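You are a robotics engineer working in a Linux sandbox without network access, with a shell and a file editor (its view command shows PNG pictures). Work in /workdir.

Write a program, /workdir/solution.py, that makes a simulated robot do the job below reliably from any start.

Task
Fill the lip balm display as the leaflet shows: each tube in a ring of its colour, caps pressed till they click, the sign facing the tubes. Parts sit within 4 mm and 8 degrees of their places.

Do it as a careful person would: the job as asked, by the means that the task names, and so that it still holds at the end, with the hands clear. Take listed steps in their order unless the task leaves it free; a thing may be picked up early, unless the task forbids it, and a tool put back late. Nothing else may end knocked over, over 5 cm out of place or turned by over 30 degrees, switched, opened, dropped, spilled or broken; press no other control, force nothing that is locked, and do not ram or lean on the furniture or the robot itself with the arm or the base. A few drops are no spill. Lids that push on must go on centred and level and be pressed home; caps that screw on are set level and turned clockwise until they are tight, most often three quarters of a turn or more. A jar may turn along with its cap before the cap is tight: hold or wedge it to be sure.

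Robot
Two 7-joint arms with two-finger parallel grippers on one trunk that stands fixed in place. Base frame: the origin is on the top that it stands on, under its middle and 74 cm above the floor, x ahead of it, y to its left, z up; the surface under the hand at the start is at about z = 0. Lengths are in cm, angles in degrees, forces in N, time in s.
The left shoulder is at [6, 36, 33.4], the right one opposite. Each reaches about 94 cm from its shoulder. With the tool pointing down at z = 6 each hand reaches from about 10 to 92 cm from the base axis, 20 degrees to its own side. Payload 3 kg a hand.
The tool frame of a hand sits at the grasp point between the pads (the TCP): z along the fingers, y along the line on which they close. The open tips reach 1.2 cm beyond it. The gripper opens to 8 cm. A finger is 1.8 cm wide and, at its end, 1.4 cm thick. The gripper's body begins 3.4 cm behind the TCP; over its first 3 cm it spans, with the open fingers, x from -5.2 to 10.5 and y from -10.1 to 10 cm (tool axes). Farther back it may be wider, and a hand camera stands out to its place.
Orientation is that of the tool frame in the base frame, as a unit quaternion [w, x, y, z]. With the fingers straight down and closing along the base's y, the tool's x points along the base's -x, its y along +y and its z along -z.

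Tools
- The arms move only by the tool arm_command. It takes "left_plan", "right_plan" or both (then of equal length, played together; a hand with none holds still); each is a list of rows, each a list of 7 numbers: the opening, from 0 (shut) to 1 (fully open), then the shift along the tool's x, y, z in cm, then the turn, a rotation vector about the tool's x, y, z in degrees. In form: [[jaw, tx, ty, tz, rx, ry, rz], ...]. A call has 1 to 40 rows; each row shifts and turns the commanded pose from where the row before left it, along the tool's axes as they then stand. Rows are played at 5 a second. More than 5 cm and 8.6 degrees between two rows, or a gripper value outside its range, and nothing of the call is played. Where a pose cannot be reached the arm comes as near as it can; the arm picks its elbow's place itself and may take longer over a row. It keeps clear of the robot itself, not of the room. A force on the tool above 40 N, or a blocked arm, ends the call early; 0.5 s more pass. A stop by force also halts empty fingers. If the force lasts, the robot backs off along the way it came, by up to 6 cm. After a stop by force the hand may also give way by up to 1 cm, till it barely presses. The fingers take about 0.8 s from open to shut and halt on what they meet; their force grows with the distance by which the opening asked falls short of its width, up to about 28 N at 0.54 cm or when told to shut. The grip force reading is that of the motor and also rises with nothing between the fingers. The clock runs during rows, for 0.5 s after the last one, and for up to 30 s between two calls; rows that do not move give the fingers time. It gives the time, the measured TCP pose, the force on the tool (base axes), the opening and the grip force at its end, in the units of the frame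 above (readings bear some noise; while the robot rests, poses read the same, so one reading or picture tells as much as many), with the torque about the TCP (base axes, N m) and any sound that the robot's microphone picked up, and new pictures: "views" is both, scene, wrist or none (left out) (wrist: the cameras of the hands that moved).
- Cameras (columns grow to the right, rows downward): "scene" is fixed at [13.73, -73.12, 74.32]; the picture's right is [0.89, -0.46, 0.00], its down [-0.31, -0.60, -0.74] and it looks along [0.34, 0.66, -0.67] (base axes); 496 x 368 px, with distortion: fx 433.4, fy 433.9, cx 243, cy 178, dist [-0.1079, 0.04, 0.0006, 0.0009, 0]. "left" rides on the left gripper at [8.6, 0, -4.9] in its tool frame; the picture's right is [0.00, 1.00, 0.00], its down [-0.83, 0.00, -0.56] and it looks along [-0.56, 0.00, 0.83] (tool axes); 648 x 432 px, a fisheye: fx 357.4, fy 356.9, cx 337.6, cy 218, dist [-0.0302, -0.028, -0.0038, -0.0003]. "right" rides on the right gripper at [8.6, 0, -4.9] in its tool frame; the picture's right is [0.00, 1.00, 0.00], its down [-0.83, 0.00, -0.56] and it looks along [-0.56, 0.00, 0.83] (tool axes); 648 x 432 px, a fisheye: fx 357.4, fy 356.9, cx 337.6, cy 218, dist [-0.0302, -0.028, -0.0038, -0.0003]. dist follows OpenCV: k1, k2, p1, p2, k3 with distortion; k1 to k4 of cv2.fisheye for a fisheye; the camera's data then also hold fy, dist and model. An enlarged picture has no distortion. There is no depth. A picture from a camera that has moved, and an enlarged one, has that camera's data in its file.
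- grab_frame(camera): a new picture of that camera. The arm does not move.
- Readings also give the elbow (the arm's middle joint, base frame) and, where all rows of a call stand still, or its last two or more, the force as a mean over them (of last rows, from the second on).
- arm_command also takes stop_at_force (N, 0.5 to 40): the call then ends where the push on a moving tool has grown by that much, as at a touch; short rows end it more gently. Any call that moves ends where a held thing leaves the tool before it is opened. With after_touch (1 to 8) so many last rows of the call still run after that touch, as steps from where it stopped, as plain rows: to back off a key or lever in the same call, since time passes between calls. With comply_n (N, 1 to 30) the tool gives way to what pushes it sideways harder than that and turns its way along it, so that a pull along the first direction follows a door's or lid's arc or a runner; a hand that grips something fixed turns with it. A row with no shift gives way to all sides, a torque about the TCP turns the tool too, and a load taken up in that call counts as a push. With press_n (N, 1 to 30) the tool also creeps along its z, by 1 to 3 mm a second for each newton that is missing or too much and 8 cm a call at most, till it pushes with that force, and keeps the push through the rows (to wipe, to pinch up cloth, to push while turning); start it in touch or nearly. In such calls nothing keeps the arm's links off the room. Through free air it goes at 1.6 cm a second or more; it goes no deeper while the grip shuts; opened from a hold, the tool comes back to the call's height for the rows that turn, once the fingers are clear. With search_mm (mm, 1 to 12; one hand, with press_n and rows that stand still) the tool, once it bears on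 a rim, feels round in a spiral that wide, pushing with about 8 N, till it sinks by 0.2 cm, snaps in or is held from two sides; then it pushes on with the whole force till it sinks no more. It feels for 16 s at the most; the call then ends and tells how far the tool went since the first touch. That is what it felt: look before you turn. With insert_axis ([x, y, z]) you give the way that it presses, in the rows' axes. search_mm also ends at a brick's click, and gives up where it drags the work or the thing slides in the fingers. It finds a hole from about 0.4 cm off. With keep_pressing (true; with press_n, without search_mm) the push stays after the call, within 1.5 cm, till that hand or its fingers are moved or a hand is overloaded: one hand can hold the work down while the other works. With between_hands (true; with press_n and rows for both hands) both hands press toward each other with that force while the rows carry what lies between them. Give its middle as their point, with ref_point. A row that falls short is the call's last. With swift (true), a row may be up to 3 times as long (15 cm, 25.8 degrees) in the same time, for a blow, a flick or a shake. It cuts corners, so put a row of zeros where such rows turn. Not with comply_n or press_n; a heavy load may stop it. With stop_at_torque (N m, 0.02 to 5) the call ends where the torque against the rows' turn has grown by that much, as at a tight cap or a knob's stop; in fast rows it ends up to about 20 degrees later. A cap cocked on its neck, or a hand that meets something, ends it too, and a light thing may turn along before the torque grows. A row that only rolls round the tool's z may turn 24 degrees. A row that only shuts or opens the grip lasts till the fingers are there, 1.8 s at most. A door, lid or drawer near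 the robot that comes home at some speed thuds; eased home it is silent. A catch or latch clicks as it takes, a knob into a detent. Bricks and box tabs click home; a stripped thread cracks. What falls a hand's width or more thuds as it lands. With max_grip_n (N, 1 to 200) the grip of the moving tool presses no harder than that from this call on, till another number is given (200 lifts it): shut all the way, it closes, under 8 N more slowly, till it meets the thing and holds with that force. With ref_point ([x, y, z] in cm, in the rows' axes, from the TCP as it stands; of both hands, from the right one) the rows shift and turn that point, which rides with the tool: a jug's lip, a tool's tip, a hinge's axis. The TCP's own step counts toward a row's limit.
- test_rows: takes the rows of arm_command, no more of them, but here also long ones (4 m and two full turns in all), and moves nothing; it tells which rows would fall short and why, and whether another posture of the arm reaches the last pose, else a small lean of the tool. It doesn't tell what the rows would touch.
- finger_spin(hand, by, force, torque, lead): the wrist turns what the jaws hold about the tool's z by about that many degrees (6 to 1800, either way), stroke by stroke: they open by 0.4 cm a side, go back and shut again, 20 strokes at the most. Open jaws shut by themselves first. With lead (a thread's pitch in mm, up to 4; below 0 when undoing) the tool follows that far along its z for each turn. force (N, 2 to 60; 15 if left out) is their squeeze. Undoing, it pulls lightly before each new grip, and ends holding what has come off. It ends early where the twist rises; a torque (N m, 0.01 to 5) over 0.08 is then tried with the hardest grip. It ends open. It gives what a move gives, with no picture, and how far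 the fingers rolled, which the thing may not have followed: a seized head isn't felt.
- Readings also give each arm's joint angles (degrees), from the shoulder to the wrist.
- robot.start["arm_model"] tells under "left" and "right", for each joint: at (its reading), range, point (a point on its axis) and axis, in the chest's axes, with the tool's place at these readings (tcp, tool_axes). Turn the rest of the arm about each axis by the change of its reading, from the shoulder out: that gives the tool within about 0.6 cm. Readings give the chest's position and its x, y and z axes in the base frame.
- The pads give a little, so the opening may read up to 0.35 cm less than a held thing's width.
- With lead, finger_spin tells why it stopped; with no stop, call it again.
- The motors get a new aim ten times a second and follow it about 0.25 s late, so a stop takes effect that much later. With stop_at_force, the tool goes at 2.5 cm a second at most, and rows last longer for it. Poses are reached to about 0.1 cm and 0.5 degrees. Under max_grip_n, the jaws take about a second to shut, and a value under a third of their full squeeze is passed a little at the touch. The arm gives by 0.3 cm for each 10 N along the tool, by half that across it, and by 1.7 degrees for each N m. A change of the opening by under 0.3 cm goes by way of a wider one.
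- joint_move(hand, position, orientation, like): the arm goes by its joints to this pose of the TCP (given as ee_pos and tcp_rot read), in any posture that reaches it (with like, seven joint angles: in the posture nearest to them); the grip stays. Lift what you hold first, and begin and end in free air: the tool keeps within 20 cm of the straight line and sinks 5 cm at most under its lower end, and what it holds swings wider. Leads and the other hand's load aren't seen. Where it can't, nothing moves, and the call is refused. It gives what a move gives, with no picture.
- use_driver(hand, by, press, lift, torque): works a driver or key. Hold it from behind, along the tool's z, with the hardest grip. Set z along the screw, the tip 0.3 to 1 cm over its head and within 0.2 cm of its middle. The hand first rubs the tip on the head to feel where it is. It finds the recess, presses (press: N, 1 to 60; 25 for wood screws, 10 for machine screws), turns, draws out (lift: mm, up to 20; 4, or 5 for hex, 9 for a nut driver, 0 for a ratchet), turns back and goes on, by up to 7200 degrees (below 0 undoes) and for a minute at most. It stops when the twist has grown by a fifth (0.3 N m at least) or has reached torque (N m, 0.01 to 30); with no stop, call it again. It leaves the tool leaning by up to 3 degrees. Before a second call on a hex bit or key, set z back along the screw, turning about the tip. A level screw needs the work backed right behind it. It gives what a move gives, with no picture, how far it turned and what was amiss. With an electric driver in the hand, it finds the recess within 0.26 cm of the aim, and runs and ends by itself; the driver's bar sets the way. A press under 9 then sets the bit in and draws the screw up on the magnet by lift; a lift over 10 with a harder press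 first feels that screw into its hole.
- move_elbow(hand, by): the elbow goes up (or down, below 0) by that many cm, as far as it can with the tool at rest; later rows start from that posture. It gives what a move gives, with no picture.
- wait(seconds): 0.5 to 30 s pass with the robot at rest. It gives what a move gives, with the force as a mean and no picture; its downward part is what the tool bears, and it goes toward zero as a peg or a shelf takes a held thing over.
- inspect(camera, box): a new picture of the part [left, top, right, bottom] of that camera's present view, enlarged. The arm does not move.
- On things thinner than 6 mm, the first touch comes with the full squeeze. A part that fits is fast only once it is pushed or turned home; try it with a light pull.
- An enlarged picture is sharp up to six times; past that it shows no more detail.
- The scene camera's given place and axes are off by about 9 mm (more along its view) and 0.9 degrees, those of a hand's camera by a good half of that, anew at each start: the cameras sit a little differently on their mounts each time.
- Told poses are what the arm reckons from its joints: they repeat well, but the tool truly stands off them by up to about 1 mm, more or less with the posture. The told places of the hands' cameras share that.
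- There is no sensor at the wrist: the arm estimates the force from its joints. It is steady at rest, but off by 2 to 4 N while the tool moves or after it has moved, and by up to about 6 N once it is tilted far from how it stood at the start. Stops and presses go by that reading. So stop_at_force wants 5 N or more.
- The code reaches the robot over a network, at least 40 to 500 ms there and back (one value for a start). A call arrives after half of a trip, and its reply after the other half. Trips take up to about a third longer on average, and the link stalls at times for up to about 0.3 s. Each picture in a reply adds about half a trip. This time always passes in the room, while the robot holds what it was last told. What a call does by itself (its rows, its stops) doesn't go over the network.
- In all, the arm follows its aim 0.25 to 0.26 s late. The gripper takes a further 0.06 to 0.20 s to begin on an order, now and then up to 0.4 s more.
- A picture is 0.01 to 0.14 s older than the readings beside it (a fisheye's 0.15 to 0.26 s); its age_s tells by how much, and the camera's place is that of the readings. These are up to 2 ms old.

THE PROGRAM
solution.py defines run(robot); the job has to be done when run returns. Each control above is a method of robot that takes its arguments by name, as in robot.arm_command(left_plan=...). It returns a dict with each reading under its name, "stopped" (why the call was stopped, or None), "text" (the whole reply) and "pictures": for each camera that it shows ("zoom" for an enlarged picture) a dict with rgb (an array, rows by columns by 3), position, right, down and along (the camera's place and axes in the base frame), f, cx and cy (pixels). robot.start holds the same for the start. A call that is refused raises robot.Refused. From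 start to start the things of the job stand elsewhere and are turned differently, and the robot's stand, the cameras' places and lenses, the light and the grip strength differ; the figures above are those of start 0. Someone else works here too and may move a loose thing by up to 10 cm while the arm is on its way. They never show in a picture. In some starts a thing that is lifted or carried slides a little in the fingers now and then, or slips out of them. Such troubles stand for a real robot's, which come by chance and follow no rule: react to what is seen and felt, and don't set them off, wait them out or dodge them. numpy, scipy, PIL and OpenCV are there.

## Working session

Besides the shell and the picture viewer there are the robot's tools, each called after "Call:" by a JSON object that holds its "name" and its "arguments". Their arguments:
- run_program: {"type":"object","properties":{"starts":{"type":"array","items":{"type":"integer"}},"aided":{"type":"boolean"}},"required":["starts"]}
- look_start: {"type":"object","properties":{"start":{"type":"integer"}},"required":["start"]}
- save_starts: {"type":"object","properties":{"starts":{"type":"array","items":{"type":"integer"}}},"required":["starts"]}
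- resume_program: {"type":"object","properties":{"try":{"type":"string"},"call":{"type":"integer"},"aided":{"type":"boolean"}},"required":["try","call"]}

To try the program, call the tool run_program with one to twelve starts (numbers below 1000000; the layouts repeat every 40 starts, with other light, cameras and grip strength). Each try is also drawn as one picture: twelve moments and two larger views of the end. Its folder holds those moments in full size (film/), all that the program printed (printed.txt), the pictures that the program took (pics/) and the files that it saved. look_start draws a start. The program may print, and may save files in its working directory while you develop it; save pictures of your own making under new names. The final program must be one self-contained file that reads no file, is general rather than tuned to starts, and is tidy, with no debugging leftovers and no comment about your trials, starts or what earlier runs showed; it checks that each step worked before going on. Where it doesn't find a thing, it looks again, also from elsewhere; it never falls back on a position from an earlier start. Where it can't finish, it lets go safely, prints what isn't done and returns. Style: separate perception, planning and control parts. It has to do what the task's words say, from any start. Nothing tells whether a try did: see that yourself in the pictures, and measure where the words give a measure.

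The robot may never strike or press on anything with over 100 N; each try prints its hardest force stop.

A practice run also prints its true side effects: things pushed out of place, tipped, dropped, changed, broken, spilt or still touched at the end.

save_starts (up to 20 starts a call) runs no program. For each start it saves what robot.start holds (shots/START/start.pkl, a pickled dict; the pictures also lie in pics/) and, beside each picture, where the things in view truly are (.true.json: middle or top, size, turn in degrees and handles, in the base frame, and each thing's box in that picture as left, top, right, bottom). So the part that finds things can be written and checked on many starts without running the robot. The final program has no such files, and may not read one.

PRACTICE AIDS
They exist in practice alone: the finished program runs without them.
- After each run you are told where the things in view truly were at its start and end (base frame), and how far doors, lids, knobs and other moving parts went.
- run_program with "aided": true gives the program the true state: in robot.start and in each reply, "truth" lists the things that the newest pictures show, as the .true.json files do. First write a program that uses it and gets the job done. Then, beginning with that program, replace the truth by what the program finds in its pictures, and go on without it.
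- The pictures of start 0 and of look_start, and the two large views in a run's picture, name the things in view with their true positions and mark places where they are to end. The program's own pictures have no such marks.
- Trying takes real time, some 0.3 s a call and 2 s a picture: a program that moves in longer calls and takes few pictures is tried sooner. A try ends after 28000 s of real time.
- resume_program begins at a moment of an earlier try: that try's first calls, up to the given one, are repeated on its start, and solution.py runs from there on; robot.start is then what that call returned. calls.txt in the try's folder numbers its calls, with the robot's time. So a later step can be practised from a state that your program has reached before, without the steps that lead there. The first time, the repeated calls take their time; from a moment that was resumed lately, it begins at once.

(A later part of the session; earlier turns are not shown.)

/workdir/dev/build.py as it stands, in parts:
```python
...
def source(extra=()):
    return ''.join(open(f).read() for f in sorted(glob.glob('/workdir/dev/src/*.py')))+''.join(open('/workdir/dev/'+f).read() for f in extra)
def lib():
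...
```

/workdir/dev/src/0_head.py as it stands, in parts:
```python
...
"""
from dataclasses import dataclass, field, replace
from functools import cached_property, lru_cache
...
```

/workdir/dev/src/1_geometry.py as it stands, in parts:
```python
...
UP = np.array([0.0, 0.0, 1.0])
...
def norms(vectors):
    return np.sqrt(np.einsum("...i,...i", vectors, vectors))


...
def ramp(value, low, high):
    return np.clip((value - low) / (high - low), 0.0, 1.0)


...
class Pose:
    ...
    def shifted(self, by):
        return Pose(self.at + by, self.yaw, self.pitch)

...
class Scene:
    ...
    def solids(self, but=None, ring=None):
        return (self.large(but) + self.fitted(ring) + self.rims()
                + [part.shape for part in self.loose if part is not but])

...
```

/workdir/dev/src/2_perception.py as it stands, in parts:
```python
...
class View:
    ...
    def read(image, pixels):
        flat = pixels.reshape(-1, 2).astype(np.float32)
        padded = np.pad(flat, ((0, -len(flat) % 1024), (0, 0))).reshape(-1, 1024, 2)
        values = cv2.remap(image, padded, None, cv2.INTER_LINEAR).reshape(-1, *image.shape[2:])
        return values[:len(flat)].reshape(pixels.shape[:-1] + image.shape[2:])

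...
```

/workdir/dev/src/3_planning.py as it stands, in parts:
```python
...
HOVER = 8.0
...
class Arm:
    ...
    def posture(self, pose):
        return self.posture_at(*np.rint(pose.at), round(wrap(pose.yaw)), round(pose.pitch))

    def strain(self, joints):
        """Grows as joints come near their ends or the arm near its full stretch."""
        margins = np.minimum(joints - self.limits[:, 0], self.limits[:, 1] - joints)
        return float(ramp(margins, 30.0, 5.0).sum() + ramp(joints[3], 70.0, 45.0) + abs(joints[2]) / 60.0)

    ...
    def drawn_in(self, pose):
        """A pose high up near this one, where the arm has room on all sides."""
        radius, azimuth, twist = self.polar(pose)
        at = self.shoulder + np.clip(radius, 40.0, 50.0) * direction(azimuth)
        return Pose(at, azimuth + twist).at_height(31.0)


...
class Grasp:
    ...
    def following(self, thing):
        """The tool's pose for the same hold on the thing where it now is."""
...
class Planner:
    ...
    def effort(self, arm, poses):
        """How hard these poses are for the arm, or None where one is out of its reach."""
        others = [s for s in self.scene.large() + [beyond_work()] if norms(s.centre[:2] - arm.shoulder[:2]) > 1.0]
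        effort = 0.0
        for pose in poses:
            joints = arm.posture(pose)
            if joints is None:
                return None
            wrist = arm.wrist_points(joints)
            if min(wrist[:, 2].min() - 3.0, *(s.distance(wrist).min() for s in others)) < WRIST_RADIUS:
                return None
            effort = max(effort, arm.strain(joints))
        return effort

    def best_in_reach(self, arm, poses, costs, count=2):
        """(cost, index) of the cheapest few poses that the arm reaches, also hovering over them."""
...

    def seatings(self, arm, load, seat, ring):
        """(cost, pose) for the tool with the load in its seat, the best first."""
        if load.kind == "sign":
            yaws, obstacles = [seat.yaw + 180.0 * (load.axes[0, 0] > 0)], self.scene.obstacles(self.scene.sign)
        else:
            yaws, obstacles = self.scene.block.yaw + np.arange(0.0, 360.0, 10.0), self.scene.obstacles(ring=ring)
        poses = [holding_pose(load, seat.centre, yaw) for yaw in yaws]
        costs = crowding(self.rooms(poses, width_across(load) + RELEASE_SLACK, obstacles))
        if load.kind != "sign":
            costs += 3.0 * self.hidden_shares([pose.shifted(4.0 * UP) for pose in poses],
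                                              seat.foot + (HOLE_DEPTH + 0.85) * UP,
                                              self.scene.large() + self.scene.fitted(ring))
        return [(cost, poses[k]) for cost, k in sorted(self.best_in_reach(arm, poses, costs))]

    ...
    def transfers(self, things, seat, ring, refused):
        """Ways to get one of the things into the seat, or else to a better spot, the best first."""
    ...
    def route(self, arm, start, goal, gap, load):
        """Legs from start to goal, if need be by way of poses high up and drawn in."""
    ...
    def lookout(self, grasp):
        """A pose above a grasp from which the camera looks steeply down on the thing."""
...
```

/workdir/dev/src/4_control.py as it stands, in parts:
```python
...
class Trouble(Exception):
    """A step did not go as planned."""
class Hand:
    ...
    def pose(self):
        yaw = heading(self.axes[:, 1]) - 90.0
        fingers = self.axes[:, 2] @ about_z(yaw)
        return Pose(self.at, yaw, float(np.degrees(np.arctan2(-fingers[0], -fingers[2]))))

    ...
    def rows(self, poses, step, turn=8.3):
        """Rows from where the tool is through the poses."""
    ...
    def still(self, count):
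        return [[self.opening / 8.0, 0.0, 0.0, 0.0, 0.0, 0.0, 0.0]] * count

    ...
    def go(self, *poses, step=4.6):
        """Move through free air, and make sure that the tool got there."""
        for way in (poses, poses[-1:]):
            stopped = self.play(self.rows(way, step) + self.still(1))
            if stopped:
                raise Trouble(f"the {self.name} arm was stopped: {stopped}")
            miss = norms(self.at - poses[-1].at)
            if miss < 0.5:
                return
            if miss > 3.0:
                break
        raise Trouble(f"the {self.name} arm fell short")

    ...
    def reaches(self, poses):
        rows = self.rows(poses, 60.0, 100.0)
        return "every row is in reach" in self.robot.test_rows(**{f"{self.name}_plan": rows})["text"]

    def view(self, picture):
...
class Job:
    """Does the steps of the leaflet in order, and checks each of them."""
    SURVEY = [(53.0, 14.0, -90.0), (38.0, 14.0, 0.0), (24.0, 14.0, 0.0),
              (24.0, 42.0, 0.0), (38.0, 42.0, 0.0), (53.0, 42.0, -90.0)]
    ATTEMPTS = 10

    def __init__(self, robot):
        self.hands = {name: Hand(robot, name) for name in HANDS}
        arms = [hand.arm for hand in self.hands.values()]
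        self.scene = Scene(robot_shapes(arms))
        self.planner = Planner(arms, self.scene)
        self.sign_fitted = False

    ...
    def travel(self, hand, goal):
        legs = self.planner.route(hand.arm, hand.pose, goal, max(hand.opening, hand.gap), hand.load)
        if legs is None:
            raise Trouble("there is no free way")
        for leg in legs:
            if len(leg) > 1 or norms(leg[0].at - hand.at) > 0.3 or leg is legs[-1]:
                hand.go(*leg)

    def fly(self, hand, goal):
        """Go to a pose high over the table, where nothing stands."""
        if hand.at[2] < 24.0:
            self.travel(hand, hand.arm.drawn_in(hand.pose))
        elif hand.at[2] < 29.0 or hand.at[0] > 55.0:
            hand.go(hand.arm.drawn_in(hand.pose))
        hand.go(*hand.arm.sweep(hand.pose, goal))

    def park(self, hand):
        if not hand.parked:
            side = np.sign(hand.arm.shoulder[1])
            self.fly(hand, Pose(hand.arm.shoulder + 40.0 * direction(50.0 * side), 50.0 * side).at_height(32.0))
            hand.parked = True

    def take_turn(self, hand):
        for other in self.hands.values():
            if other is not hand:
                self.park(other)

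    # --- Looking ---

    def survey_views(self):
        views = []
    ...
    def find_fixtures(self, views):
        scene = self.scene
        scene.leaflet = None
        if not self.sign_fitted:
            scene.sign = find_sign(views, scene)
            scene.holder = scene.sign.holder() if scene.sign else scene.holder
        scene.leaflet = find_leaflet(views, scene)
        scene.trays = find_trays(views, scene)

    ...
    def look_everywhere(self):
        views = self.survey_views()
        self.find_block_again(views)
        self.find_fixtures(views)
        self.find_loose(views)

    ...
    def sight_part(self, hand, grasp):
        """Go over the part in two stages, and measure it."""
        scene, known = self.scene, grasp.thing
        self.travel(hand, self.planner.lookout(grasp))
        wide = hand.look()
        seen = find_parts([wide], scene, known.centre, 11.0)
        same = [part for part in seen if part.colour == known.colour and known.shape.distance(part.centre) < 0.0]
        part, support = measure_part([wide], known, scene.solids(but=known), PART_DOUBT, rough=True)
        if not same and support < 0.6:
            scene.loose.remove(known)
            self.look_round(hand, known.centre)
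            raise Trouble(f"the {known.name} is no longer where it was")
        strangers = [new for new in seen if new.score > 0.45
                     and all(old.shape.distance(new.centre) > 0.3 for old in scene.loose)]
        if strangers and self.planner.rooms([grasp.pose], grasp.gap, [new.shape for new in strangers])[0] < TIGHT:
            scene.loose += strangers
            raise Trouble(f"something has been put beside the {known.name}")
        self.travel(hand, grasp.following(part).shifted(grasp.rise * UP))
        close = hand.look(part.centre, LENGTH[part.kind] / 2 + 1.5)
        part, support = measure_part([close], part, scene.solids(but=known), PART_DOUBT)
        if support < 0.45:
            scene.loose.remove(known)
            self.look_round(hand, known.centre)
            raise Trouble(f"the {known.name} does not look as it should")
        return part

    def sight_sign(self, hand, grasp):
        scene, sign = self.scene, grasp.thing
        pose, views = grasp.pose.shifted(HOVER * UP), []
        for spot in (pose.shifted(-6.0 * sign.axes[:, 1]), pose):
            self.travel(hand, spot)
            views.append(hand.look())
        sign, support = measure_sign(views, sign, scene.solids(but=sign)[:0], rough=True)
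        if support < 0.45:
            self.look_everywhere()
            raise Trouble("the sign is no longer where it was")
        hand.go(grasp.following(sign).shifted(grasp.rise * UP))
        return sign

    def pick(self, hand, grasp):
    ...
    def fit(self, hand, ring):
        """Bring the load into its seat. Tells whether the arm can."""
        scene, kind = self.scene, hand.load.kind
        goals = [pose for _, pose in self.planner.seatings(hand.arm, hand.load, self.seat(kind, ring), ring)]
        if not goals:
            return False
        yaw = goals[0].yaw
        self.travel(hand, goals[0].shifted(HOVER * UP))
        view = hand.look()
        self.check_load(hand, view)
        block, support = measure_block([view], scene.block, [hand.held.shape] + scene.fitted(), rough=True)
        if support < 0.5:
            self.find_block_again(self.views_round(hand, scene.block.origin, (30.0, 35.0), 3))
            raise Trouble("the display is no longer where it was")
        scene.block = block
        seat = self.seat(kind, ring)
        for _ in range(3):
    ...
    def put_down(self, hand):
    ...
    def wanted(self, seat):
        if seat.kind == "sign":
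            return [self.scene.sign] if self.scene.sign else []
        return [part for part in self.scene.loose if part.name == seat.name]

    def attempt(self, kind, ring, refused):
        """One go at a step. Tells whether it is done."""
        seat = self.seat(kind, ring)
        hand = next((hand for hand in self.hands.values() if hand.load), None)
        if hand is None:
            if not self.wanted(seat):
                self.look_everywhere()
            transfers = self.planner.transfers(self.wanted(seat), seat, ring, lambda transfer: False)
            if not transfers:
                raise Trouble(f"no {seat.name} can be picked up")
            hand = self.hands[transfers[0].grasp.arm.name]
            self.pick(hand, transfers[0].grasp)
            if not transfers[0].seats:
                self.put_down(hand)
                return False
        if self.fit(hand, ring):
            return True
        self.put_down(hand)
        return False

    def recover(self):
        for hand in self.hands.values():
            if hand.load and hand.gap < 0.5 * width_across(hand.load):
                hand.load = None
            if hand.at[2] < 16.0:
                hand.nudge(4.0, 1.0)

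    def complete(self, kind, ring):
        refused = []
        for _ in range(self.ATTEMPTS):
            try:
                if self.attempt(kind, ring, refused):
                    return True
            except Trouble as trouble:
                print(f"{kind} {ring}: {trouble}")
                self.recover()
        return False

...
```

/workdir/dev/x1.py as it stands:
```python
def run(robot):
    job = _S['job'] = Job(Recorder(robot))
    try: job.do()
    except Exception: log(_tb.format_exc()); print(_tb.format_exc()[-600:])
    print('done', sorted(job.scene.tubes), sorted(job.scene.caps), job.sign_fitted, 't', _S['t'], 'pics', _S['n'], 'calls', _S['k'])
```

```bash
cd /workdir/runs/012_start40 && grep -n "" log.txt | sed -n '1,200p' | cut -c1-260 | awk 'NR>=52 && NR<=128'
```

```text
52:  #46 t100 arm l 12  [40.22, -3.47, 20.41] F [0.0, 0.9, 1.6] g 8.01 q [52, 6, -4, 132, 1, 42, -112]
53:  #47 t101 arm l 2  [40.12, -3.39, 20.54] F [2.0, 0.8, 0.7] g 8.01 q [53, 6, -4, 132, 0, 42, -111]
54:  #48 p017 [201, 81, 473, 353]
55:  #49 t105 arm l 14  [35.17, -6.59, 16.66] F [2.1, -1.1, 1.9] g 8.01 q [67, 19, -11, 117, 2, 65, -6]
56:  #50 t106 arm l 2  [35.25, -6.64, 16.67] F [0.8, 0.0, 2.0] g 8.01 q [67, 18, -11, 118, 2, 64, -6]
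57:  #51 p018 [167, 45, 507, 385]
58:  #52 t110 arm l 12  [28.96, -7.43, 20.45] F [-0.6, -1.8, 1.5] g 8.01 q [74, 1, -12, 138, 1, 40, 82]
59:  #53 t111 arm l 2  [29.0, -7.55, 20.44] F [0.3, -0.6, 2.5] g 8.01 q [74, 2, -12, 138, 0, 41, 82]
60:  #54 p019 [201, 79, 475, 353]
61:    calibrate [ 0.73 -0.14 -0.32 -0.01 -0.22  0.09] [35.45 -5.52  0.04] -89.79 sup 0.98
62:    measure_sign [42.19 27.24  6.56] -86.4 sup 0.63 err [-0.01 -0.06  0.06] yaw -86.0 tilt 0
63:    measure_sign [42.47 23.95  6.61] -84.6 sup 0.40 err [ 0.27 -3.35  0.11] yaw -86.0 tilt 0
64:    measure_sign [27.69 50.19  6.5 ] 0.4 sup 0.27 err [-14.51  22.89  -0.  ] yaw -86.0 tilt 0
65:    measure_sign [31.44 50.36  6.47] -1.6 sup 0.24 err [-10.76  23.06  -0.03] yaw -86.0 tilt 0
66:    find_parts o(25.1,-11.6)0.70 o(18.2,-14.4)0.68 o(38.1,-19.9)0.64 w(30.9,8.4)0.57 w(30.3,12.8)0.54 g(46.6,-12.2)0.56 w(49.6,-4.5)0.53 w(45.5,3.2)0.47 w(18.6,6.1)0.50 p(46.9,-28.0)0.45 w(44.9,7.6)0.44 g(27.8,-29.2)0.41 w(45.0,25.4)0.39 p(21.9,-28.6)0.41 g
67:attempt @54 tube 0
68:pick @54 left orange tube [ 25.07 -11.58   3.  ] pose [ 25.07 -11.58   4.2 ] 210 0.0 gap 3.2 cost 0.0
69:  #55 t128 arm l 23  [20.74, -14.01, 11.23] F [0.9, 0.2, 1.2] g 3.17 q [70, 17, 4, 133, -2, 30, -75]
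70:  #56 t129 arm l 2  [20.65, -14.12, 11.21] F [0.1, 0.2, 0.8] g 3.17 q [70, 17, 4, 133, -2, 30, -75]
71:  #57 p020 
72:    find_parts o(18.3,-14.2)0.87 o(25.0,-11.4)0.55 o(19.7,-13.2)0.21
73:    measure_part orange tube [ 25.04 -11.52   2.98] d [-0.04  0.06 -0.02] sup 0.65 err [-0.06 -0.02 -0.02] yaw 28.0 tilt 0
74:  #58 t132 arm l 3  [25.13, -11.48, 8.01] F [0.3, 0.0, 1.4] g 3.17 q [65, 20, 2, 135, -2, 24, -80]
75:  #59 t133 arm l 2  [25.01, -11.54, 7.97] F [1.5, -0.8, 1.3] g 3.17 q [66, 20, 2, 135, -2, 24, -80]
76:  #60 p021 [215, 138, 459, 382]
77:    measure_part orange tube [ 24.98 -11.55   3.01] d [-0.06 -0.04  0.02] sup 0.91 err [-0.12 -0.05  0.01] yaw 28.0 tilt 0
78:  #61 t134 arm l 2  [25.04, -11.53, 7.69] F [0.0, 0.9, 1.2] g 3.17 q [65, 21, 3, 134, -2, 25, -80]
79:  #62 t137 arm l 10 {'stop_at_force': 8.0} [24.92, -11.55, 4.2] F [0.7, 1.0, 0.2] g 3.17 q [66, 26, 2, 134, -3, 20, -79]
80:  #63 t138 arm l 2  [24.93, -11.55, 4.2] F [0.2, 0.4, -0.3] g 1.5 q [66, 26, 2, 134, -3, 20, -79]
81:  #64 t140 arm l 5  [24.87, -11.58, 7.68] F [0.4, -0.3, 2.3] g 1.5 q [65, 21, 3, 135, -3, 24, -79]
82:fit @64
83:  #65 t141 arm l 2  [24.92, -11.59, 12.16] F [1.8, 0.9, 0.7] g 1.47 q [64, 15, 4, 135, -2, 30, -80]
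84:  #66 t144 arm l 9  [36.39, 1.38, 15.22] F [0.5, -1.0, 1.5] g 1.47 q [56, 4, -7, 145, 1, 32, -42]
85:  #67 t145 arm l 2  [36.5, 1.31, 15.2] F [1.1, 0.7, 0.0] g 1.47 q [56, 4, -7, 145, 1, 32, -42]
86:  #68 p022 
87:    measure_load [-0.09 -0.12  1.3 ] -0.6 d [-0.13 -0.12  0.11] 0.6 sup 0.73 err [-0.12 -0.28 -0.1 ] yaw 88.0 tilt 0 own 0.6
88:    measure_block [35.41 -5.53 -0.01] -89.73 d [-0.04 -0.01 -0.04] sup 0.84 err [-0.09 -0.03 -0.01] yaw -90.0 tilt 0
89:  #69 t147 arm l 4  [36.39, 1.49, 10.32] F [0.5, 0.7, 0.7] g 1.47 q [60, 11, -11, 145, 4, 24, -44]
90:  #70 p023 [212, 168, 458, 414]
91:    measure_load [ 0.1  -0.06  1.11] -1.1 d [ 0.19  0.06 -0.19] 0.5 sup 0.94 err [-0.07 -0.11  0.01] yaw 88.0 tilt 0 own 0.6
92:    measure_block [35.43 -5.6  -0.01] -89.75 d [ 0.02 -0.07  0.  ] sup 0.64 err [-0.07 -0.1  -0.01] yaw -90.0 tilt 0
93:  #71 t149 arm l 2  [36.51, 1.22, 9.47] F [0.4, -0.8, 0.8] g 1.47 q [60, 13, -11, 144, 4, 24, -44]
94:  #72 t150 arm l 2  [36.45, 1.12, 9.07] F [0.8, 1.3, 1.6] g 1.47 q [60, 14, -10, 144, 5, 24, -44]
95:  #73 t153 arm l 12 {'stop_at_force': 9.0} [36.5, 1.12, 7.2] F [0.5, 2.4, 6.3] g 1.47 q [59, 17, -9, 143, 6, 21, -45]
96:  #74 t155 arm l 2  [36.5, 1.11, 7.19] F [1.7, 1.1, -0.7] g 2.18 q [60, 17, -9, 143, 6, 21, -45]
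97:  #75 t157 arm l 5  [36.49, 1.14, 11.96] F [0.6, 0.7, 2.3] g 2.18 q [60, 9, -11, 144, 2, 28, -42]
98:  #76 p024 [219, 126, 451, 358]
99:attempt @76 tube 1
100:pick @76 left purple tube [ 21.9  -28.64   3.  ] pose [ 21.9  -28.64   4.2 ] 220 0.0 gap 3.2 cost 0.0
101:  #77 t161 arm l 12  [22.54, -27.77, 11.19] F [1.3, 0.0, 0.8] g 3.19 q [40, 44, 40, 100, -36, 50, -42] left hand out of reach, approached as far as the arm can: row 11 (row 11: the arm would meet the other arm; short by 1.1 cm and 2.0 degrees)
102:  #78 t163 arm l 2  [21.99, -28.6, 11.19] F [0.2, -1.1, 2.4] g 3.19 q [33, 52, 51, 97, -47, 56, -37]
103:  #79 t164 arm l 2  [22.01, -28.59, 11.2] F [-0.2, -1.6, 1.5] g 3.19 q [33, 52, 51, 97, -47, 56, -37]
104:  #80 p025 
105:    find_parts g(27.7,-29.2)0.79 p(21.5,-28.8)0.78 w(32.8,-27.2)0.26 g(28.3,-27.7)0.24 wL(19.4,-30.5)0.22
106:    measure_part purple tube [ 21.79 -28.69   2.98] d [-0.11 -0.05 -0.02] sup 0.67 err [-0.11 -0.09 -0.02] yaw 140.0 tilt 0
107:  #81 t166 arm l 2  [21.69, -28.69, 7.96] F [-0.3, -0.2, 1.2] g 3.19 q [33, 57, 53, 96, -55, 56, -34]
108:  #82 t168 arm l 2  [21.78, -28.73, 8.02] F [2.2, -0.2, 1.5] g 3.19 q [32, 57, 53, 96, -54, 56, -34]
109:  #83 p026 [216, 136, 460, 380]
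110:    measure_part purple tube [ 21.79 -28.64   3.  ] d [-0.    0.04  0.02] sup 0.90 err [-0.11 -0.04 -0.  ] yaw 140.0 tilt 0
111:  #84 t169 arm l 2  [21.83, -28.62, 7.72] F [1.4, -1.6, 0.3] g 3.19 q [32, 57, 53, 97, -55, 55, -34]
112:  #85 t172 arm l 10 {'stop_at_force': 8.0} [21.83, -28.64, 4.23] F [1.7, -0.2, -0.1] g 3.19 q [34, 60, 50, 95, -56, 53, -33]
113:  #86 t174 arm l 2  [21.83, -28.64, 4.22] F [1.1, 0.6, 0.3] g 1.52 q [34, 60, 50, 95, -56, 53, -33]
114:  #87 t175 arm l 5  [21.83, -28.68, 7.69] F [1.6, -0.5, 0.2] g 1.52 q [33, 57, 52, 96, -54, 55, -34]
115:fit @87
116:  #88 t176 arm l 2  [21.84, -28.6, 10.22] F [1.3, -0.6, 2.0] g 1.52 q [32, 54, 54, 97, -52, 57, -35] left hand out of reach, approached as far as the arm can: row 1 (row 1: the arm would meet the other arm; short by 2.0 cm and 0.0 degrees)
117:  #89 t177 arm l 2  [21.81, -28.61, 10.21] F [0.7, -1.2, 1.7] g 1.52 q [32, 54, 54, 97, -52, 57, -35] left hand out of reach, approached as far as the arm can: row 1 (row 1: the arm would meet the other arm; short by 2.0 cm and 0.0 degrees)
118:TROUBLE the left arm fell short
119:recover @89
120:  #90 t178 arm l 6  [21.81, -28.61, 10.21] F [0.8, -1.1, 1.7] g 1.52 q [32, 54, 54, 97, -52, 57, -35] left hand out of reach, approached as far as the arm can: row 1 (row 1: the arm would meet the other arm; short by 0.8 cm and 0.0 degrees)
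121:attempt @90 tube 1
122:fit @90
123:  #91 t179 arm l 2  [21.81, -28.61, 10.21] F [0.6, -1.1, 2.3] g 1.52 q [32, 54, 54, 97, -52, 57, -35] left hand out of reach, approached as far as the arm can: row 1 (row 1: the arm would meet the other arm; short by 1.5 cm and 0.0 degrees)
124:  #92 t180 arm l 2  [21.81, -28.61, 10.21] F [0.6, -1.5, 2.4] g 1.52 q [32, 54, 54, 97, -52, 57, -35] left hand out of reach, approached as far as the arm can: row 1 (row 1: the arm would meet the other arm; short by 1.5 cm and 0.0 degrees)
125:TROUBLE the left arm fell short
126:recover @92
127:  #93 t181 arm l 6  [21.81, -28.61, 10.21] F [1.0, -1.1, 2.8] g 1.52 q [32, 54, 54, 97, -52, 57, -35] left hand out of reach, approached as far as the arm can: row 1 (row 1: the arm would meet the other arm; short by 0.8 cm and 0.0 degrees)
128:attempt @93 tube 1
```

```bash
cd /workdir/runs && ls -l --time-style=full-iso 012_start40 | awk '{print $7,$9}' | sed -n '2,40p' | cut -c1-8,19- | tr '\n' ';'; echo; for d in 011_*; do ls -l --time-style=full-iso $d/log.txt | awk '{print $7,$9}'; done; sed -n '1,30p' 012_start40/log.txt | cut -c1-170
```

```text
00:00:00 calls.txt;12:21:10 film;00:00:00 film.png;12:20:37 log.txt;12:14:58 p000.pkl;12:15:06 p001.pkl;12:15:11 p002.pkl;12:15:17 p003.pkl;12:15:22 p004.pkl;12:15:30 p005.pkl;12:15:47 p006.pkl;12:15:54 p007.pkl;12:15:59 p008.pkl;12:16:05 p009.pkl;12:16:11 p010.pkl;12:16:17 p011.pkl;12:16:39 p012.pkl;12:16:46 p013.pkl;12:16:52 p014.pkl;12:16:59 p015.pkl;12:17:29 p016.pkl;12:17:37 p017.pkl;12:17:45 p018.pkl;12:17:53 p019.pkl;12:18:28 p020.pkl;12:18:34 p021.pkl;12:18:56 p022.pkl;12:19:01 p023.pkl;12:19:16 p024.pkl;12:19:29 p025.pkl;12:19:35 p026.pkl;12:19:35 pics;12:20:37 printed.txt;12:14:40 solution.py;12:14:41 start.pkl;
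11:56:13.446812074 011_start40/log.txt
11:56:04.339119617 011_start42/log.txt
11:56:51.808925008 011_start45/log.txt
11:57:15.469335646 011_start49/log.txt
11:54:17.396931942 011_start53/log.txt
11:54:50.628930450 011_start57/log.txt
11:54:13.384932122 011_start64/log.txt
11:56:14.259942756 011_start65/log.txt
11:56:28.380751738 011_start66/log.txt
get_to_know @0
  #1 t4 arm r 16  [31.64, -66.56, 31.99] F [0.4, -1.0, -1.7] g 8.01 q [-25, -28, -24, 146, -12, 60, 10]
  #2 t5 arm l 3  [55.22, 27.18, 31.02] F [0.2, -0.4, 0.9] g 8.01 q [6, -7, 4, 130, 1, 57, 10]
  #3 t9 arm l 13  [52.92, 8.99, 29.42] F [0.2, -0.4, 2.2] g 8.01 q [22, 12, 18, 108, -27, 82, -42]
  #4 p000 
  #5 t12 arm l 13  [43.01, 14.04, 29.43] F [2.5, 0.1, 1.4] g 8.01 q [15, -1, 10, 124, 13, 85, 21]
  #6 p001 
  #7 t15 arm l 6  [28.95, 13.97, 29.36] F [1.4, 1.1, 0.7] g 8.01 q [20, -23, 14, 146, 20, 83, 24]
  #8 p002 
  #9 t18 arm l 10  [29.12, 42.04, 29.5] F [1.8, 0.4, 0.0] g 8.01 q [0, -35, -9, 155, -9, 90, -4]
  #10 p003 
  #11 t20 arm l 6  [43.0, 41.98, 29.42] F [-1.3, 0.6, -0.4] g 8.01 q [2, -8, -9, 132, -4, 87, -5]
  #12 p004 
  #13 t24 arm l 13  [53.0, 36.97, 29.5] F [0.7, 0.5, 3.5] g 8.01 q [11, -8, -3, 135, -35, 63, -62]
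  #14 p005 
  #15 t29 arm l 19  [31.71, 66.72, 31.95] F [2.0, -0.4, 0.4] g 8.01 q [-24, -28, -25, 146, -13, 60, 11]
  #16 t33 arm r 19  [53.06, -37.08, 29.3] F [-0.2, -1.3, -1.4] g 8.01 q [11, -7, -2, 134, -34, 63, -62]
  #17 p006 
  #18 t37 arm r 13  [43.04, -42.02, 29.5] F [0.9, -1.5, -2.9] g 8.01 q [1, -8, -8, 132, -4, 87, -5]
  #19 p007 
  #20 t39 arm r 6  [29.02, -42.06, 29.39] F [1.9, -2.2, -2.8] g 8.01 q [0, -35, -10, 155, -8, 89, -5]
  #21 p008 
  #22 t42 arm r 10  [28.96, -13.96, 29.37] F [0.6, -2.1, -0.2] g 8.01 q [19, -23, 14, 146, 20, 84, 24]
  #23 p009 
  #24 t45 arm r 6  [43.07, -14.06, 29.48] F [0.4, -2.6, -2.6] g 8.01 q [14, -1, 11, 124, 12, 86, 21]
  #25 p010 
  #26 t48 arm r 13  [53.04, -9.05, 29.5] F [-0.5, -1.7, -0.4] g 8.01 q [21, 12, 18, 108, -27, 82, -41]
  #27 p011 
    measure_sign [42.53 27.39  6.24] -86.5 sup 0.47 err [ 0.33  0.09 -0.26] yaw -86.0 tilt 0
    measure_sign [28.44 50.05  6.49] 0.3 sup 0.26 err [-13.76  22.75  -0.01] yaw -86.0 tilt 0
```

```bash
cd /workdir/dev && cat > ed.py <<'E'
G,P,L,C=['/workdir/dev/src/'+f for f in ('1_geometry.py','2_perception.py','3_planning.py','4_control.py')]
def sub(f,a,b,n=1):
    s=open(f).read(); assert s.count(a)>=1,(f,a); open(f,'w').write(s.replace(a,b) if n==0 else s.replace(a,b,n))
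def cut(f,a,b,new):
    s=open(f).read(); i=s.index(a); j=s.index(b,i) if b else len(s); open(f,'w').write(s[:i]+new+s[j:])
E
python - <<'E'
from ed import *
sub(L,'''            effort = max(effort, arm.strain(joints))
''','''            apart = min(norms(wrist - other.shoulder).min() for other in self.arms if other is not arm)
            if apart < 21.0:
                return None
            effort = max(effort, arm.strain(joints) + 1.5 * ramp(apart, 34.0, 21.0))
''')
sub(C,"self.rows(way, step) + self.still(1))","self.rows(way, step) + self.still(2))")
sub(C,'''        rows = self.rows(poses, 60.0, 100.0)
        return "every row is in reach" in self.robot.test_rows(**{f"{self.name}_plan": rows})["text"]
''','''        rows = self.rows(poses, 60.0, 100.0)[:40]
        while norms(np.array(rows)[:, 1:4]).sum() > 390.0 or norms(np.array(rows)[:, 4:]).sum() > 700.0:
            rows.pop()
        return "every row is in reach" in self.robot.test_rows(**{f"{self.name}_plan": rows})["text"]

    def unwind(self):
        """Take the arm's plain posture, elbow up, with the tool where it is."""
        joints = self.arm.posture(self.pose)
        if joints is not None:
            with suppress(self.robot.Refused):
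                self.reading = self.robot.joint_move(hand=self.name, position=self.reading[f"{self.name}_ee_pos"],
                                                     orientation=self.reading[f"{self.name}_tcp_rot"],
                                                     like=joints.tolist())
''')
sub('/workdir/dev/src/0_head.py','from dataclasses','from contextlib import suppress\nfrom dataclasses')
sub(C,'''            if len(leg) > 1 or norms(leg[0].at - hand.at) > 0.3 or leg is legs[-1]:
                hand.go(*leg)
''','''            if len(leg) > 1 or norms(leg[0].at - hand.at) > 0.3 or np.abs(leg[0].axes - hand.axes).max() > 0.03:
                hand.go(*leg)

    def can_visit(self, hand, *stops):
        """Whether the arm gets from where it is to each of the poses in turn."""
        poses = []
        for start, stop in zip((hand.pose, *stops), stops):
            legs = self.planner.route(hand.arm, start.shifted(3.0 * UP), stop.shifted(3.0 * UP), 3.0, hand.load)
            if legs is None:
                return False
            poses += [pose for leg in legs for pose in leg[(len(leg) - 1) % 4::4]] + [stop]
        return hand.reaches(poses)
''')
sub(C,'''                self.park(other)
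''','''                self.park(other)
        if abs(hand.joints[2]) > 40.0 and not hand.load:
            self.fly(hand, hand.arm.drawn_in(hand.pose))
            hand.unwind()
''')
sub(C,"scene.solids(but=sign)[:0]","[]")
sub(C,'''        scene = self.scene
        self.take_turn(hand)
        hand.opening = grasp.gap''','''        scene = self.scene
        hand.opening = grasp.gap''')
sub(C,'''        goals = [pose for _, pose in self.planner.seatings(hand.arm, hand.load, self.seat(kind, ring), ring)]
        if not goals:
            return False
        yaw = goals[0].yaw
        self.travel(hand, goals[0].shifted(HOVER * UP))
''','''        seatings = self.planner.seatings(hand.arm, hand.load, self.seat(kind, ring), ring, 5)
        goal = next((pose for _, pose in seatings if self.can_visit(hand, pose.shifted(HOVER * UP), pose)), None)
        if goal is None:
            return False
        yaw = goal.yaw
        self.travel(hand, goal.shifted(HOVER * UP))
''')
sub(L,"def seatings(self, arm, load, seat, ring):","def seatings(self, arm, load, seat, ring, count=2):")
sub(L,"sorted(self.best_in_reach(arm, poses, costs))]","sorted(self.best_in_reach(arm, poses, costs, count))]")
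cut(C,"    def attempt(self","    def recover(",'''    def choose(self, seat, ring, tried):
        """The best transfer not yet tried that the robot finds in reach, and its hand."""
        def refused(transfer):
            grasp = transfer.grasp
            return any(grasp.arm is old.arm and norms(grasp.pose.at - old.pose.at) < 1.0
                       and np.abs(grasp.pose.axes - old.pose.axes).max() < 0.1 for old in tried)

        for _ in range(6):
            for transfer in self.planner.transfers(self.wanted(seat), seat, ring, refused)[:4]:
                grasp, hand = transfer.grasp, self.hands[transfer.grasp.arm.name]
                tried.append(grasp)
                self.take_turn(hand)
                if self.can_visit(hand, self.planner.lookout(grasp), grasp.pose, transfer.goal):
                    return hand, transfer
        raise Trouble(f"no {seat.name} can be picked up")

    def attempt(self, kind, ring, tried):
        """One go at a step. Tells whether it is done."""
        seat = self.seat(kind, ring)
        hand = next((hand for hand in self.hands.values() if hand.load), None)
        if hand is None:
            if not self.wanted(seat):
                self.look_everywhere()
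            hand, transfer = self.choose(seat, ring, tried)
            self.pick(hand, transfer.grasp)
            if not transfer.seats:
                self.put_down(hand)
                return False
        if self.fit(hand, ring):
            return True
        self.put_down(hand)
        return False

''')
sub(C,"        refused = []\n","        tried = []\n")
sub(C,"self.attempt(kind, ring, refused)","self.attempt(kind, ring, tried)")
sub(C,"ATTEMPTS = 10","ATTEMPTS = 6")
sub(C,'''        self.travel(hand, grasp.following(part).shifted(grasp.rise * UP))
''','''        self.travel(hand, grasp.following(part).shifted(grasp.rise * UP))
''')
E
python build.py rec.py x1.py && python -c "import sol"
```

```text
(no output)
```

Call:
{"name": "run_program", "arguments": {"starts": [40,41,43,46], "aided": true}}

```text
start 40: the program ran to its end; ended at 800 s after 423 calls; force stops 0; side effects: none; picture: runs/013_start40/film.png
truly, at the start (base frame, cm): display block middle [35.5, -5.5, 2.3], turned -90.0 degrees; orange lip balm middle [18.3, -14.3, 3.0], turned 28.0 degrees; purple lip balm middle [21.9, -28.6, 3.0], turned 140.0 degrees; purple lip balm middle [46.8, -27.9, 3.5], turned 97.0 degrees; orange lip balm middle [25.1, -11.5, 3.0], turned 28.0 degrees; green lip balm middle [46.6, -12.0, 3.0], turned 35.0 degrees; orange lip balm middle [38.1, -19.9, 3.0], turned 167.0 degrees; green lip balm middle [27.9, -29.1, 3.5], turned 38.0 degrees; lip balm sign middle [42.2, 27.3, 6.5], turned -86.0 degrees; lip balm cap middle [31.0, 8.6, 1.1], turned 102.0 degrees; lip balm cap middle [45.5, 3.3, 1.1], turned -175.0 degrees; lip balm cap middle [49.6, -4.5, 1.1], turned 62.0 degrees; lip balm cap middle [45.1, 25.5, 1.6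], turned -62.0 degrees; lip balm cap middle [18.8, 6.3, 1.1], turned -30.0 degrees; lip balm cap middle [30.4, 12.9, 1.1], turned -114.0 degrees; lip balm cap middle [44.9, 7.8, 1.1], turned -106.0 degrees
truly, at the end (base frame, cm): display block middle [35.5, -5.5, 2.3], turned -90.0 degrees; orange lip balm middle [31.3, -5.5, 4.2], turned -22.0 degrees; purple lip balm middle [36.5, -7.8, 6.0], turned 80.0 degrees; purple lip balm middle [36.5, -3.2, 6.0], turned 156.0 degrees; orange lip balm middle [36.5, -12.4, 6.0], turned 113.0 degrees; green lip balm middle [31.3, -0.9, 4.2], turned -175.0 degrees; orange lip balm middle [36.5, 1.5, 6.0], turned -173.0 degrees; green lip balm middle [31.4, -10.1, 4.2], turned -31.0 degrees; lip balm sign middle [42.2, 27.3, 6.5], turned -86.0 degrees; lip balm cap middle [36.5, 1.5, 8.7], turned 111.0 degrees; lip balm cap middle [36.5, -12.4, 8.7], turned -90.0 degrees; lip balm cap middle [31.3, -0.9, 6.9], turned -78.0 degrees; lip balm cap middle [45.1, 25.5, 1.6], turned -62.0 degrees; lip balm cap middle [31.3, -5.5, 6.9], turned -70.0 degrees; lip balm cap middle [36.5, -3.2, 8.7], turned -126.0 degrees; lip balm cap middle [36.5, -7.8, 8.7], turned -97.0 degrees
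cap 5: the white cap does not look as it should
cap 6: the white cap is no longer where it was
cap 6: no white cap can be picked up
cap 6: no white cap can be picked up
cap 6: no white cap can be picked up
cap 6: no white cap can be picked up
cap 6: no white cap can be picked up
done [0, 1, 2, 3, 4, 5, 6] [0, 1, 2, 3, 4, 5] False t 800.1 pics 108 calls 423

start 41: the program ran to its end; ended at 748 s after 466 calls; force stops 0; side effects: none; picture: runs/013_start41/film.png
truly, at the start (base frame, cm): display block middle [26.1, -8.8, 2.3], turned -18.0 degrees; orange lip balm middle [49.6, -37.3, 3.0], turned -61.0 degrees; purple lip balm middle [41.0, -3.9, 3.0], turned 24.0 degrees; purple lip balm middle [32.9, -36.0, 3.5], turned -47.0 degrees; orange lip balm middle [50.2, -27.9, 3.0], turned 83.0 degrees; green lip balm middle [36.6, -24.2, 3.0], turned -114.0 degrees; orange lip balm middle [27.6, -21.7, 3.0], turned -15.0 degrees; green lip balm middle [24.2, -41.3, 3.5], turned -49.0 degrees; lip balm sign middle [43.5, 18.5, 6.5], turned -90.0 degrees; lip balm cap middle [41.1, 30.4, 1.1], turned -76.0 degrees; lip balm cap middle [51.9, 6.2, 1.1], turned 84.0 degrees; lip balm cap middle [37.1, 24.4, 1.6], turned -41.0 degrees; lip balm cap middle [45.7, 1.8, 1.1], turned 25.0 degrees; lip balm cap middle [30.6, 22.7, 1.6], turned -64.0 degrees; lip balm cap middle [41.7, 6.5, 1.1], turned 96.0 degrees; lip balm cap middle [39.1, 10.7, 1.6], turned -108.0 degrees
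truly, at the end (base frame, cm): display block middle [26.1, -8.8, 2.3], turned -18.0 degrees; orange lip balm middle [32.9, -10.0, 6.0], turned 32.0 degrees; purple lip balm middle [24.2, -7.2, 6.0], turned -25.0 degrees; purple lip balm middle [28.6, -8.6, 6.0], turned -95.0 degrees; orange lip balm middle [19.8, -5.8, 6.0], turned 176.0 degrees; green lip balm middle [20.4, -11.5, 4.2], turned -112.0 degrees; orange lip balm middle [24.8, -12.9, 4.2], turned 18.0 degrees; green lip balm middle [29.2, -14.2, 4.2], turned 24.0 degrees; lip balm sign middle [27.9, -3.4, 9.0], turned -17.0 degrees; lip balm cap middle [20.4, -11.5, 6.9], turned -93.0 degrees; lip balm cap middle [19.8, -5.8, 8.7], turned 37.0 degrees; lip balm cap middle [32.9, -10.0, 8.7], turned -108.0 degrees; lip balm cap middle [24.2, -7.2, 8.7], turned 46.0 degrees; lip balm cap middle [29.2, -14.2, 6.9], turned -21.0 degrees; lip balm cap middle [28.6, -8.6, 8.7], turned 110.0 degrees; lip balm cap middle [24.8, -12.9, 6.9], turned -75.0 degrees
cap 1: the white cap does not look as it should
cap 1: the white cap does not look as it should
done [0, 1, 2, 3, 4, 5, 6] [0, 1, 2, 3, 4, 5, 6] True t 748.5 pics 111 calls 466

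start 43: the program ran to its end; ended at 733 s after 356 calls; force stops 0; side effects: none; picture: runs/013_start43/film.png
truly, at the start (base frame, cm): display block middle [30.2, -7.5, 2.3], turned 79.0 degrees; orange lip balm middle [43.2, -10.4, 3.0], turned 140.0 degrees; purple lip balm middle [39.3, -32.1, 3.5], turned 153.0 degrees; purple lip balm middle [47.6, -15.6, 3.0], turned 133.0 degrees; orange lip balm middle [20.1, -24.2, 3.0], turned 126.0 degrees; green lip balm middle [43.5, -51.9, 3.0], turned 78.0 degrees; orange lip balm middle [39.5, -26.3, 3.0], turned 60.0 degrees; green lip balm middle [51.5, -34.6, 3.0], turned 98.0 degrees; lip balm sign middle [43.5, 18.5, 6.5], turned -90.0 degrees; lip balm cap middle [32.5, 30.3, 1.1], turned 174.0 degrees; lip balm cap middle [21.1, 9.4, 1.1], turned 147.0 degrees; lip balm cap middle [54.5, -1.6, 1.1], turned -102.0 degrees; lip balm cap middle [29.1, 30.3, 1.1], turned 177.0 degrees; lip balm cap middle [50.5, 12.3, 1.1], turned 59.0 degrees; lip balm cap middle [37.9, 12.8, 1.6], turned -94.0 degrees; lip balm cap middle [25.6, 29.7, 1.1], turned -169.0 degrees
truly, at the end (base frame, cm): display block middle [30.2, -7.5, 2.3], turned 79.0 degrees; orange lip balm middle [27.9, -14.1, 6.0], turned 129.0 degrees; purple lip balm middle [29.7, -5.1, 6.0], turned 162.0 degrees; purple lip balm middle [28.8, -9.6, 6.0], turned 141.0 degrees; orange lip balm middle [34.4, -8.3, 4.2], turned 44.0 degrees; green lip balm middle [35.2, -3.9, 4.2], turned 47.0 degrees; orange lip balm middle [30.6, -0.6, 6.0], turned 73.0 degrees; green lip balm middle [33.4, -12.9, 4.2], turned 67.0 degrees; lip balm sign middle [43.7, 18.6, 6.5], turned -91.0 degrees; lip balm cap middle [32.5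, 30.3, 1.1], turned 174.0 degrees; lip balm cap middle [29.7, -5.1, 8.7], turned 137.0 degrees; lip balm cap middle [27.9, -14.1, 8.7], turned -123.0 degrees; lip balm cap middle [29.1, 30.3, 1.1], turned 177.0 degrees; lip balm cap middle [28.8, -9.6, 8.7], turned 117.0 degrees; lip balm cap middle [30.6, -0.6, 8.7], turned -22.0 degrees; lip balm cap middle [33.4, -12.9, 6.9], turned -160.0 degrees
cap 2: the white cap does not look as it should
cap 4: the white cap does not look as it should
cap 5: no white cap can be picked up
cap 5: no white cap can be picked up
cap 5: no white cap can be picked up
cap 5: no white cap can be picked up
cap 5: no white cap can be picked up
cap 5: no white cap can be picked up
done [0, 1, 2, 3, 4, 5, 6] [0, 1, 2, 3, 4] False t 732.4 pics 90 calls 356

start 46: the program ran to its end; ended at 824 s after 481 calls; force stops 2, the hardest at 54 N; side effects: display sign is still touched; picture: runs/013_start46/film.png
truly, at the start (base frame, cm): display block middle [37.3, -5.8, 2.3], turned 91.0 degrees; orange lip balm middle [42.3, -19.8, 3.0], turned 73.0 degrees; purple lip balm middle [47.8, -21.5, 3.0], turned 92.0 degrees; purple lip balm middle [25.0, -13.6, 3.0], turned -146.0 degrees; orange lip balm middle [34.9, -34.0, 3.5], turned 3.0 degrees; green lip balm middle [36.1, -39.4, 3.5], turned -60.0 degrees; orange lip balm middle [51.3, -0.2, 3.0], turned -38.0 degrees; green lip balm middle [48.4, -4.2, 3.0], turned -53.0 degrees; lip balm sign middle [43.5, 23.5, 6.5], turned -90.0 degrees; lip balm cap middle [30.6, 20.0, 1.6], turned -167.0 degrees; lip balm cap middle [25.0, -2.5, 1.1], turned -146.0 degrees; lip balm cap middle [28.6, 8.7, 1.1], turned 170.0 degrees; lip balm cap middle [18.8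, -10.6, 1.1], turned 70.0 degrees; lip balm cap middle [21.4, 29.6, 1.1], turned 134.0 degrees; lip balm cap middle [19.4, 2.1, 1.1], turned 156.0 degrees; lip balm cap middle [26.7, 22.8, 1.6], turned -95.0 degrees
truly, at the end (base frame, cm): display block middle [37.4, -5.8, 2.3], turned 91.0 degrees; orange lip balm middle [36.3, 1.0, 6.0], turned 74.0 degrees; purple lip balm middle [36.4, -8.2, 6.0], turned 132.0 degrees; purple lip balm middle [36.3, -3.5, 6.0], turned -136.0 degrees; orange lip balm middle [41.6, -5.8, 4.2], turned 113.0 degrees; green lip balm middle [41.5, -1.2, 4.2], turned -46.0 degrees; orange lip balm middle [36.4, -12.8, 6.0], turned -60.0 degrees; green lip balm middle [41.6, -10.4, 4.2], turned -4.0 degrees; lip balm sign middle [31.5, 66.5, 26.0], turned -130.0 degrees; lip balm cap middle [41.6, -10.4, 6.9], turned -127.0 degrees; lip balm cap middle [36.4, -8.2, 8.7], turned 124.0 degrees; lip balm cap middle [36.4, -12.8, 8.7], turned 139.0 degrees; lip balm cap middle [36.3, 1.0, 8.7], turned 101.0 degrees; lip balm cap middle [41.5, -1.2, 6.9], turned -86.0 degrees; lip balm cap middle [36.3, -3.5, 8.7], turned 107.0 degrees; lip balm cap middle [41.6, -5.8, 6.9], turned -95.0 degrees
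sign None: the sign does not go into its place
sign None: the sign does not go into its place
sign None: the left arm fell short
sign None: the left arm fell short
sign None: the left arm was stopped: stopped in row 2 (left hand): the force on the tool passed its limit at 54 N (the readings are from after the stop); the commanded pose is now the measured one
sign None: the left arm was stopped: stopped in row 2 (left hand): the force on the tool passed its limit at 51 N (the readings are from after the stop); the commanded pose is now the measured one
done [0, 1, 2, 3, 4, 5, 6] [0, 1, 2, 3, 4, 5, 6] False t 823.8 pics 109 calls 481
```

```bash
cd /workdir/runs && for s in 40 41 43; do echo == $s; grep -B9 -A0 "TROUBLE the white" 013_start$s/log.txt | grep -v "arm [lr]" | cut -c1-200; done; echo; grep -h -B22 "TROUBLE the white" 013_start4[013]/log.txt | grep -E "^pick|measure_part|p[0-9]{3}" | cut -c1-170
```

```text
== 40
look_round @352
  #355 p084 
  #357 p085 
  #359 p086 
    find_parts w(18.8,6.2)0.72
TROUBLE the white cap does not look as it should
--
    measure_part white cap [45.   25.43  1.55] d [0. 0. 0.] sup 0.00 err [-0.1  -0.07 -0.05] yaw -62.0 tilt 0
look_round @388
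  #390 p093 
  #392 p094 
  #394 p095 
    find_parts
TROUBLE the white cap is no longer where it was
== 41
look_round @174
  #177 p047 
  #179 p048 
  #181 p049 
    find_parts w(39.0,10.8)0.64 w(45.6,1.8)0.67 w(41.6,6.4)0.53
TROUBLE the white cap does not look as it should
--
look_round @188
  #191 p052 
  #193 p053 
  #195 p054 
    find_parts w(45.6,1.8)0.69 w(38.9,10.8)0.50 w(41.6,6.4)0.52
TROUBLE the white cap does not look as it should
== 43
look_round @185
  #188 p052 
  #190 p053 
  #192 p054 
    find_parts w(21.0,9.4)0.77
TROUBLE the white cap does not look as it should
--
  #321 t602 joi r 0 {'hand': 'right', 'position': [25.36, 10.03, 31.0], 'orientation': [0.001, 0.966, -0.26, 0.0], 'like': [67.56919881086347, -7.087240960963656, -0.0006842651365521523, 130.223093597
  #323 p082 
  #325 p083 
  #327 p084 
    find_parts w(25.6,29.6)0.84 w(32.5,30.2)0.77 w(29.1,30.2)0.80 wL(27.5,37.9)0.24 wL(34.6,35.6)0.21 wL(32.6,35.9)0.23
TROUBLE the white cap does not look as it should

  #344 p081 [214, 126, 454, 366]
pick @347 right white cap [18.61  6.11  1.05] pose [18.61  6.11  1.7 ] 150 0.0 gap 3.3 cost 0.4
  #350 p082 
    measure_part white cap [18.85  6.32  1.04] d [ 0.23  0.2  -0.01] sup 0.61 err [ 0.05  0.02 -0.06] yaw -30.0 tilt 0
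  #352 p083 [257, 220, 411, 374]
    measure_part white cap [18.83  6.35  1.02] d [-0.02  0.04 -0.01] sup 0.43 err [ 0.03  0.05 -0.08] yaw -30.0 tilt 0
  #355 p084 
  #357 p085 
  #359 p086 
  #383 p091 [216, 124, 456, 364]
pick @386 left white cap [45.   25.43  1.55] pose [45.17 25.43  2.75] 180 -35.0 gap 3.3 cost 4.9
  #388 p092 
    measure_part white cap [45.   25.43  1.55] d [0. 0. 0.] sup 0.00 err [-0.1  -0.07 -0.05] yaw -62.0 tilt 0
  #390 p093 
  #392 p094 
  #394 p095 
  #167 p044 [216, 128, 452, 364]
pick @168 left white cap [45.61  1.75  1.05] pose [45.61  1.75  1.7 ] 250 0.0 gap 3.3 cost 0.0
  #171 p045 
    measure_part white cap [45.63  1.85  1.03] d [ 0.01  0.1  -0.02] sup 0.60 err [-0.07  0.05 -0.07] yaw 25.0 tilt 0
  #174 p046 [259, 223, 413, 377]
    measure_part white cap [45.68  1.82  1.04] d [ 0.06 -0.03  0.  ] sup 0.40 err [-0.02  0.02 -0.06] yaw 25.0 tilt 0
  #177 p047 
  #179 p048 
  #181 p049 
pick @182 left white cap [45.57  1.79  1.05] pose [45.57  1.79  1.7 ] 240 0.0 gap 3.3 cost 0.0
  #185 p050 
    measure_part white cap [45.63  1.89  1.03] d [ 0.05  0.1  -0.02] sup 0.63 err [-0.07  0.09 -0.07] yaw 25.0 tilt 0
  #188 p051 [259, 221, 413, 375]
    measure_part white cap [45.66  1.81  1.04] d [ 0.03 -0.08  0.  ] sup 0.40 err [-0.04  0.01 -0.06] yaw 25.0 tilt 0
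  #191 p052 
  #193 p053 
  #195 p054 
  #177 p049 [220, 124, 458, 362]
pick @180 right white cap [21.    9.33  1.05] pose [21.    9.33  1.7 ] 120 0.0 gap 3.3 cost 0.4
  #183 p050 
    measure_part white cap [21.19  9.41  1.04] d [ 0.19  0.08 -0.01] sup 0.60 err [ 0.09  0.01 -0.06] yaw 147.0 tilt 0
  #185 p051 [261, 222, 415, 376]
    measure_part white cap [21.2   9.41  1.03] d [ 0.    0.01 -0.01] sup 0.39 err [ 0.1   0.01 -0.07] yaw 147.0 tilt 0
  #188 p052 
  #190 p053 
  #192 p054 
  #314 p080 
    measure_part white cap [25.76 29.63  1.03] d [ 0.22  0.03 -0.02] sup 0.58 err [ 0.16 -0.07 -0.07] yaw -169.0 tilt 0
  #317 p081 [258, 192, 422, 356]
    measure_part white cap [25.75 29.59  1.01] d [-0.01 -0.04 -0.02] sup 0.43 err [ 0.15 -0.11 -0.09] yaw -169.0 tilt 0
  #323 p082 
  #325 p083 
  #327 p084 
```

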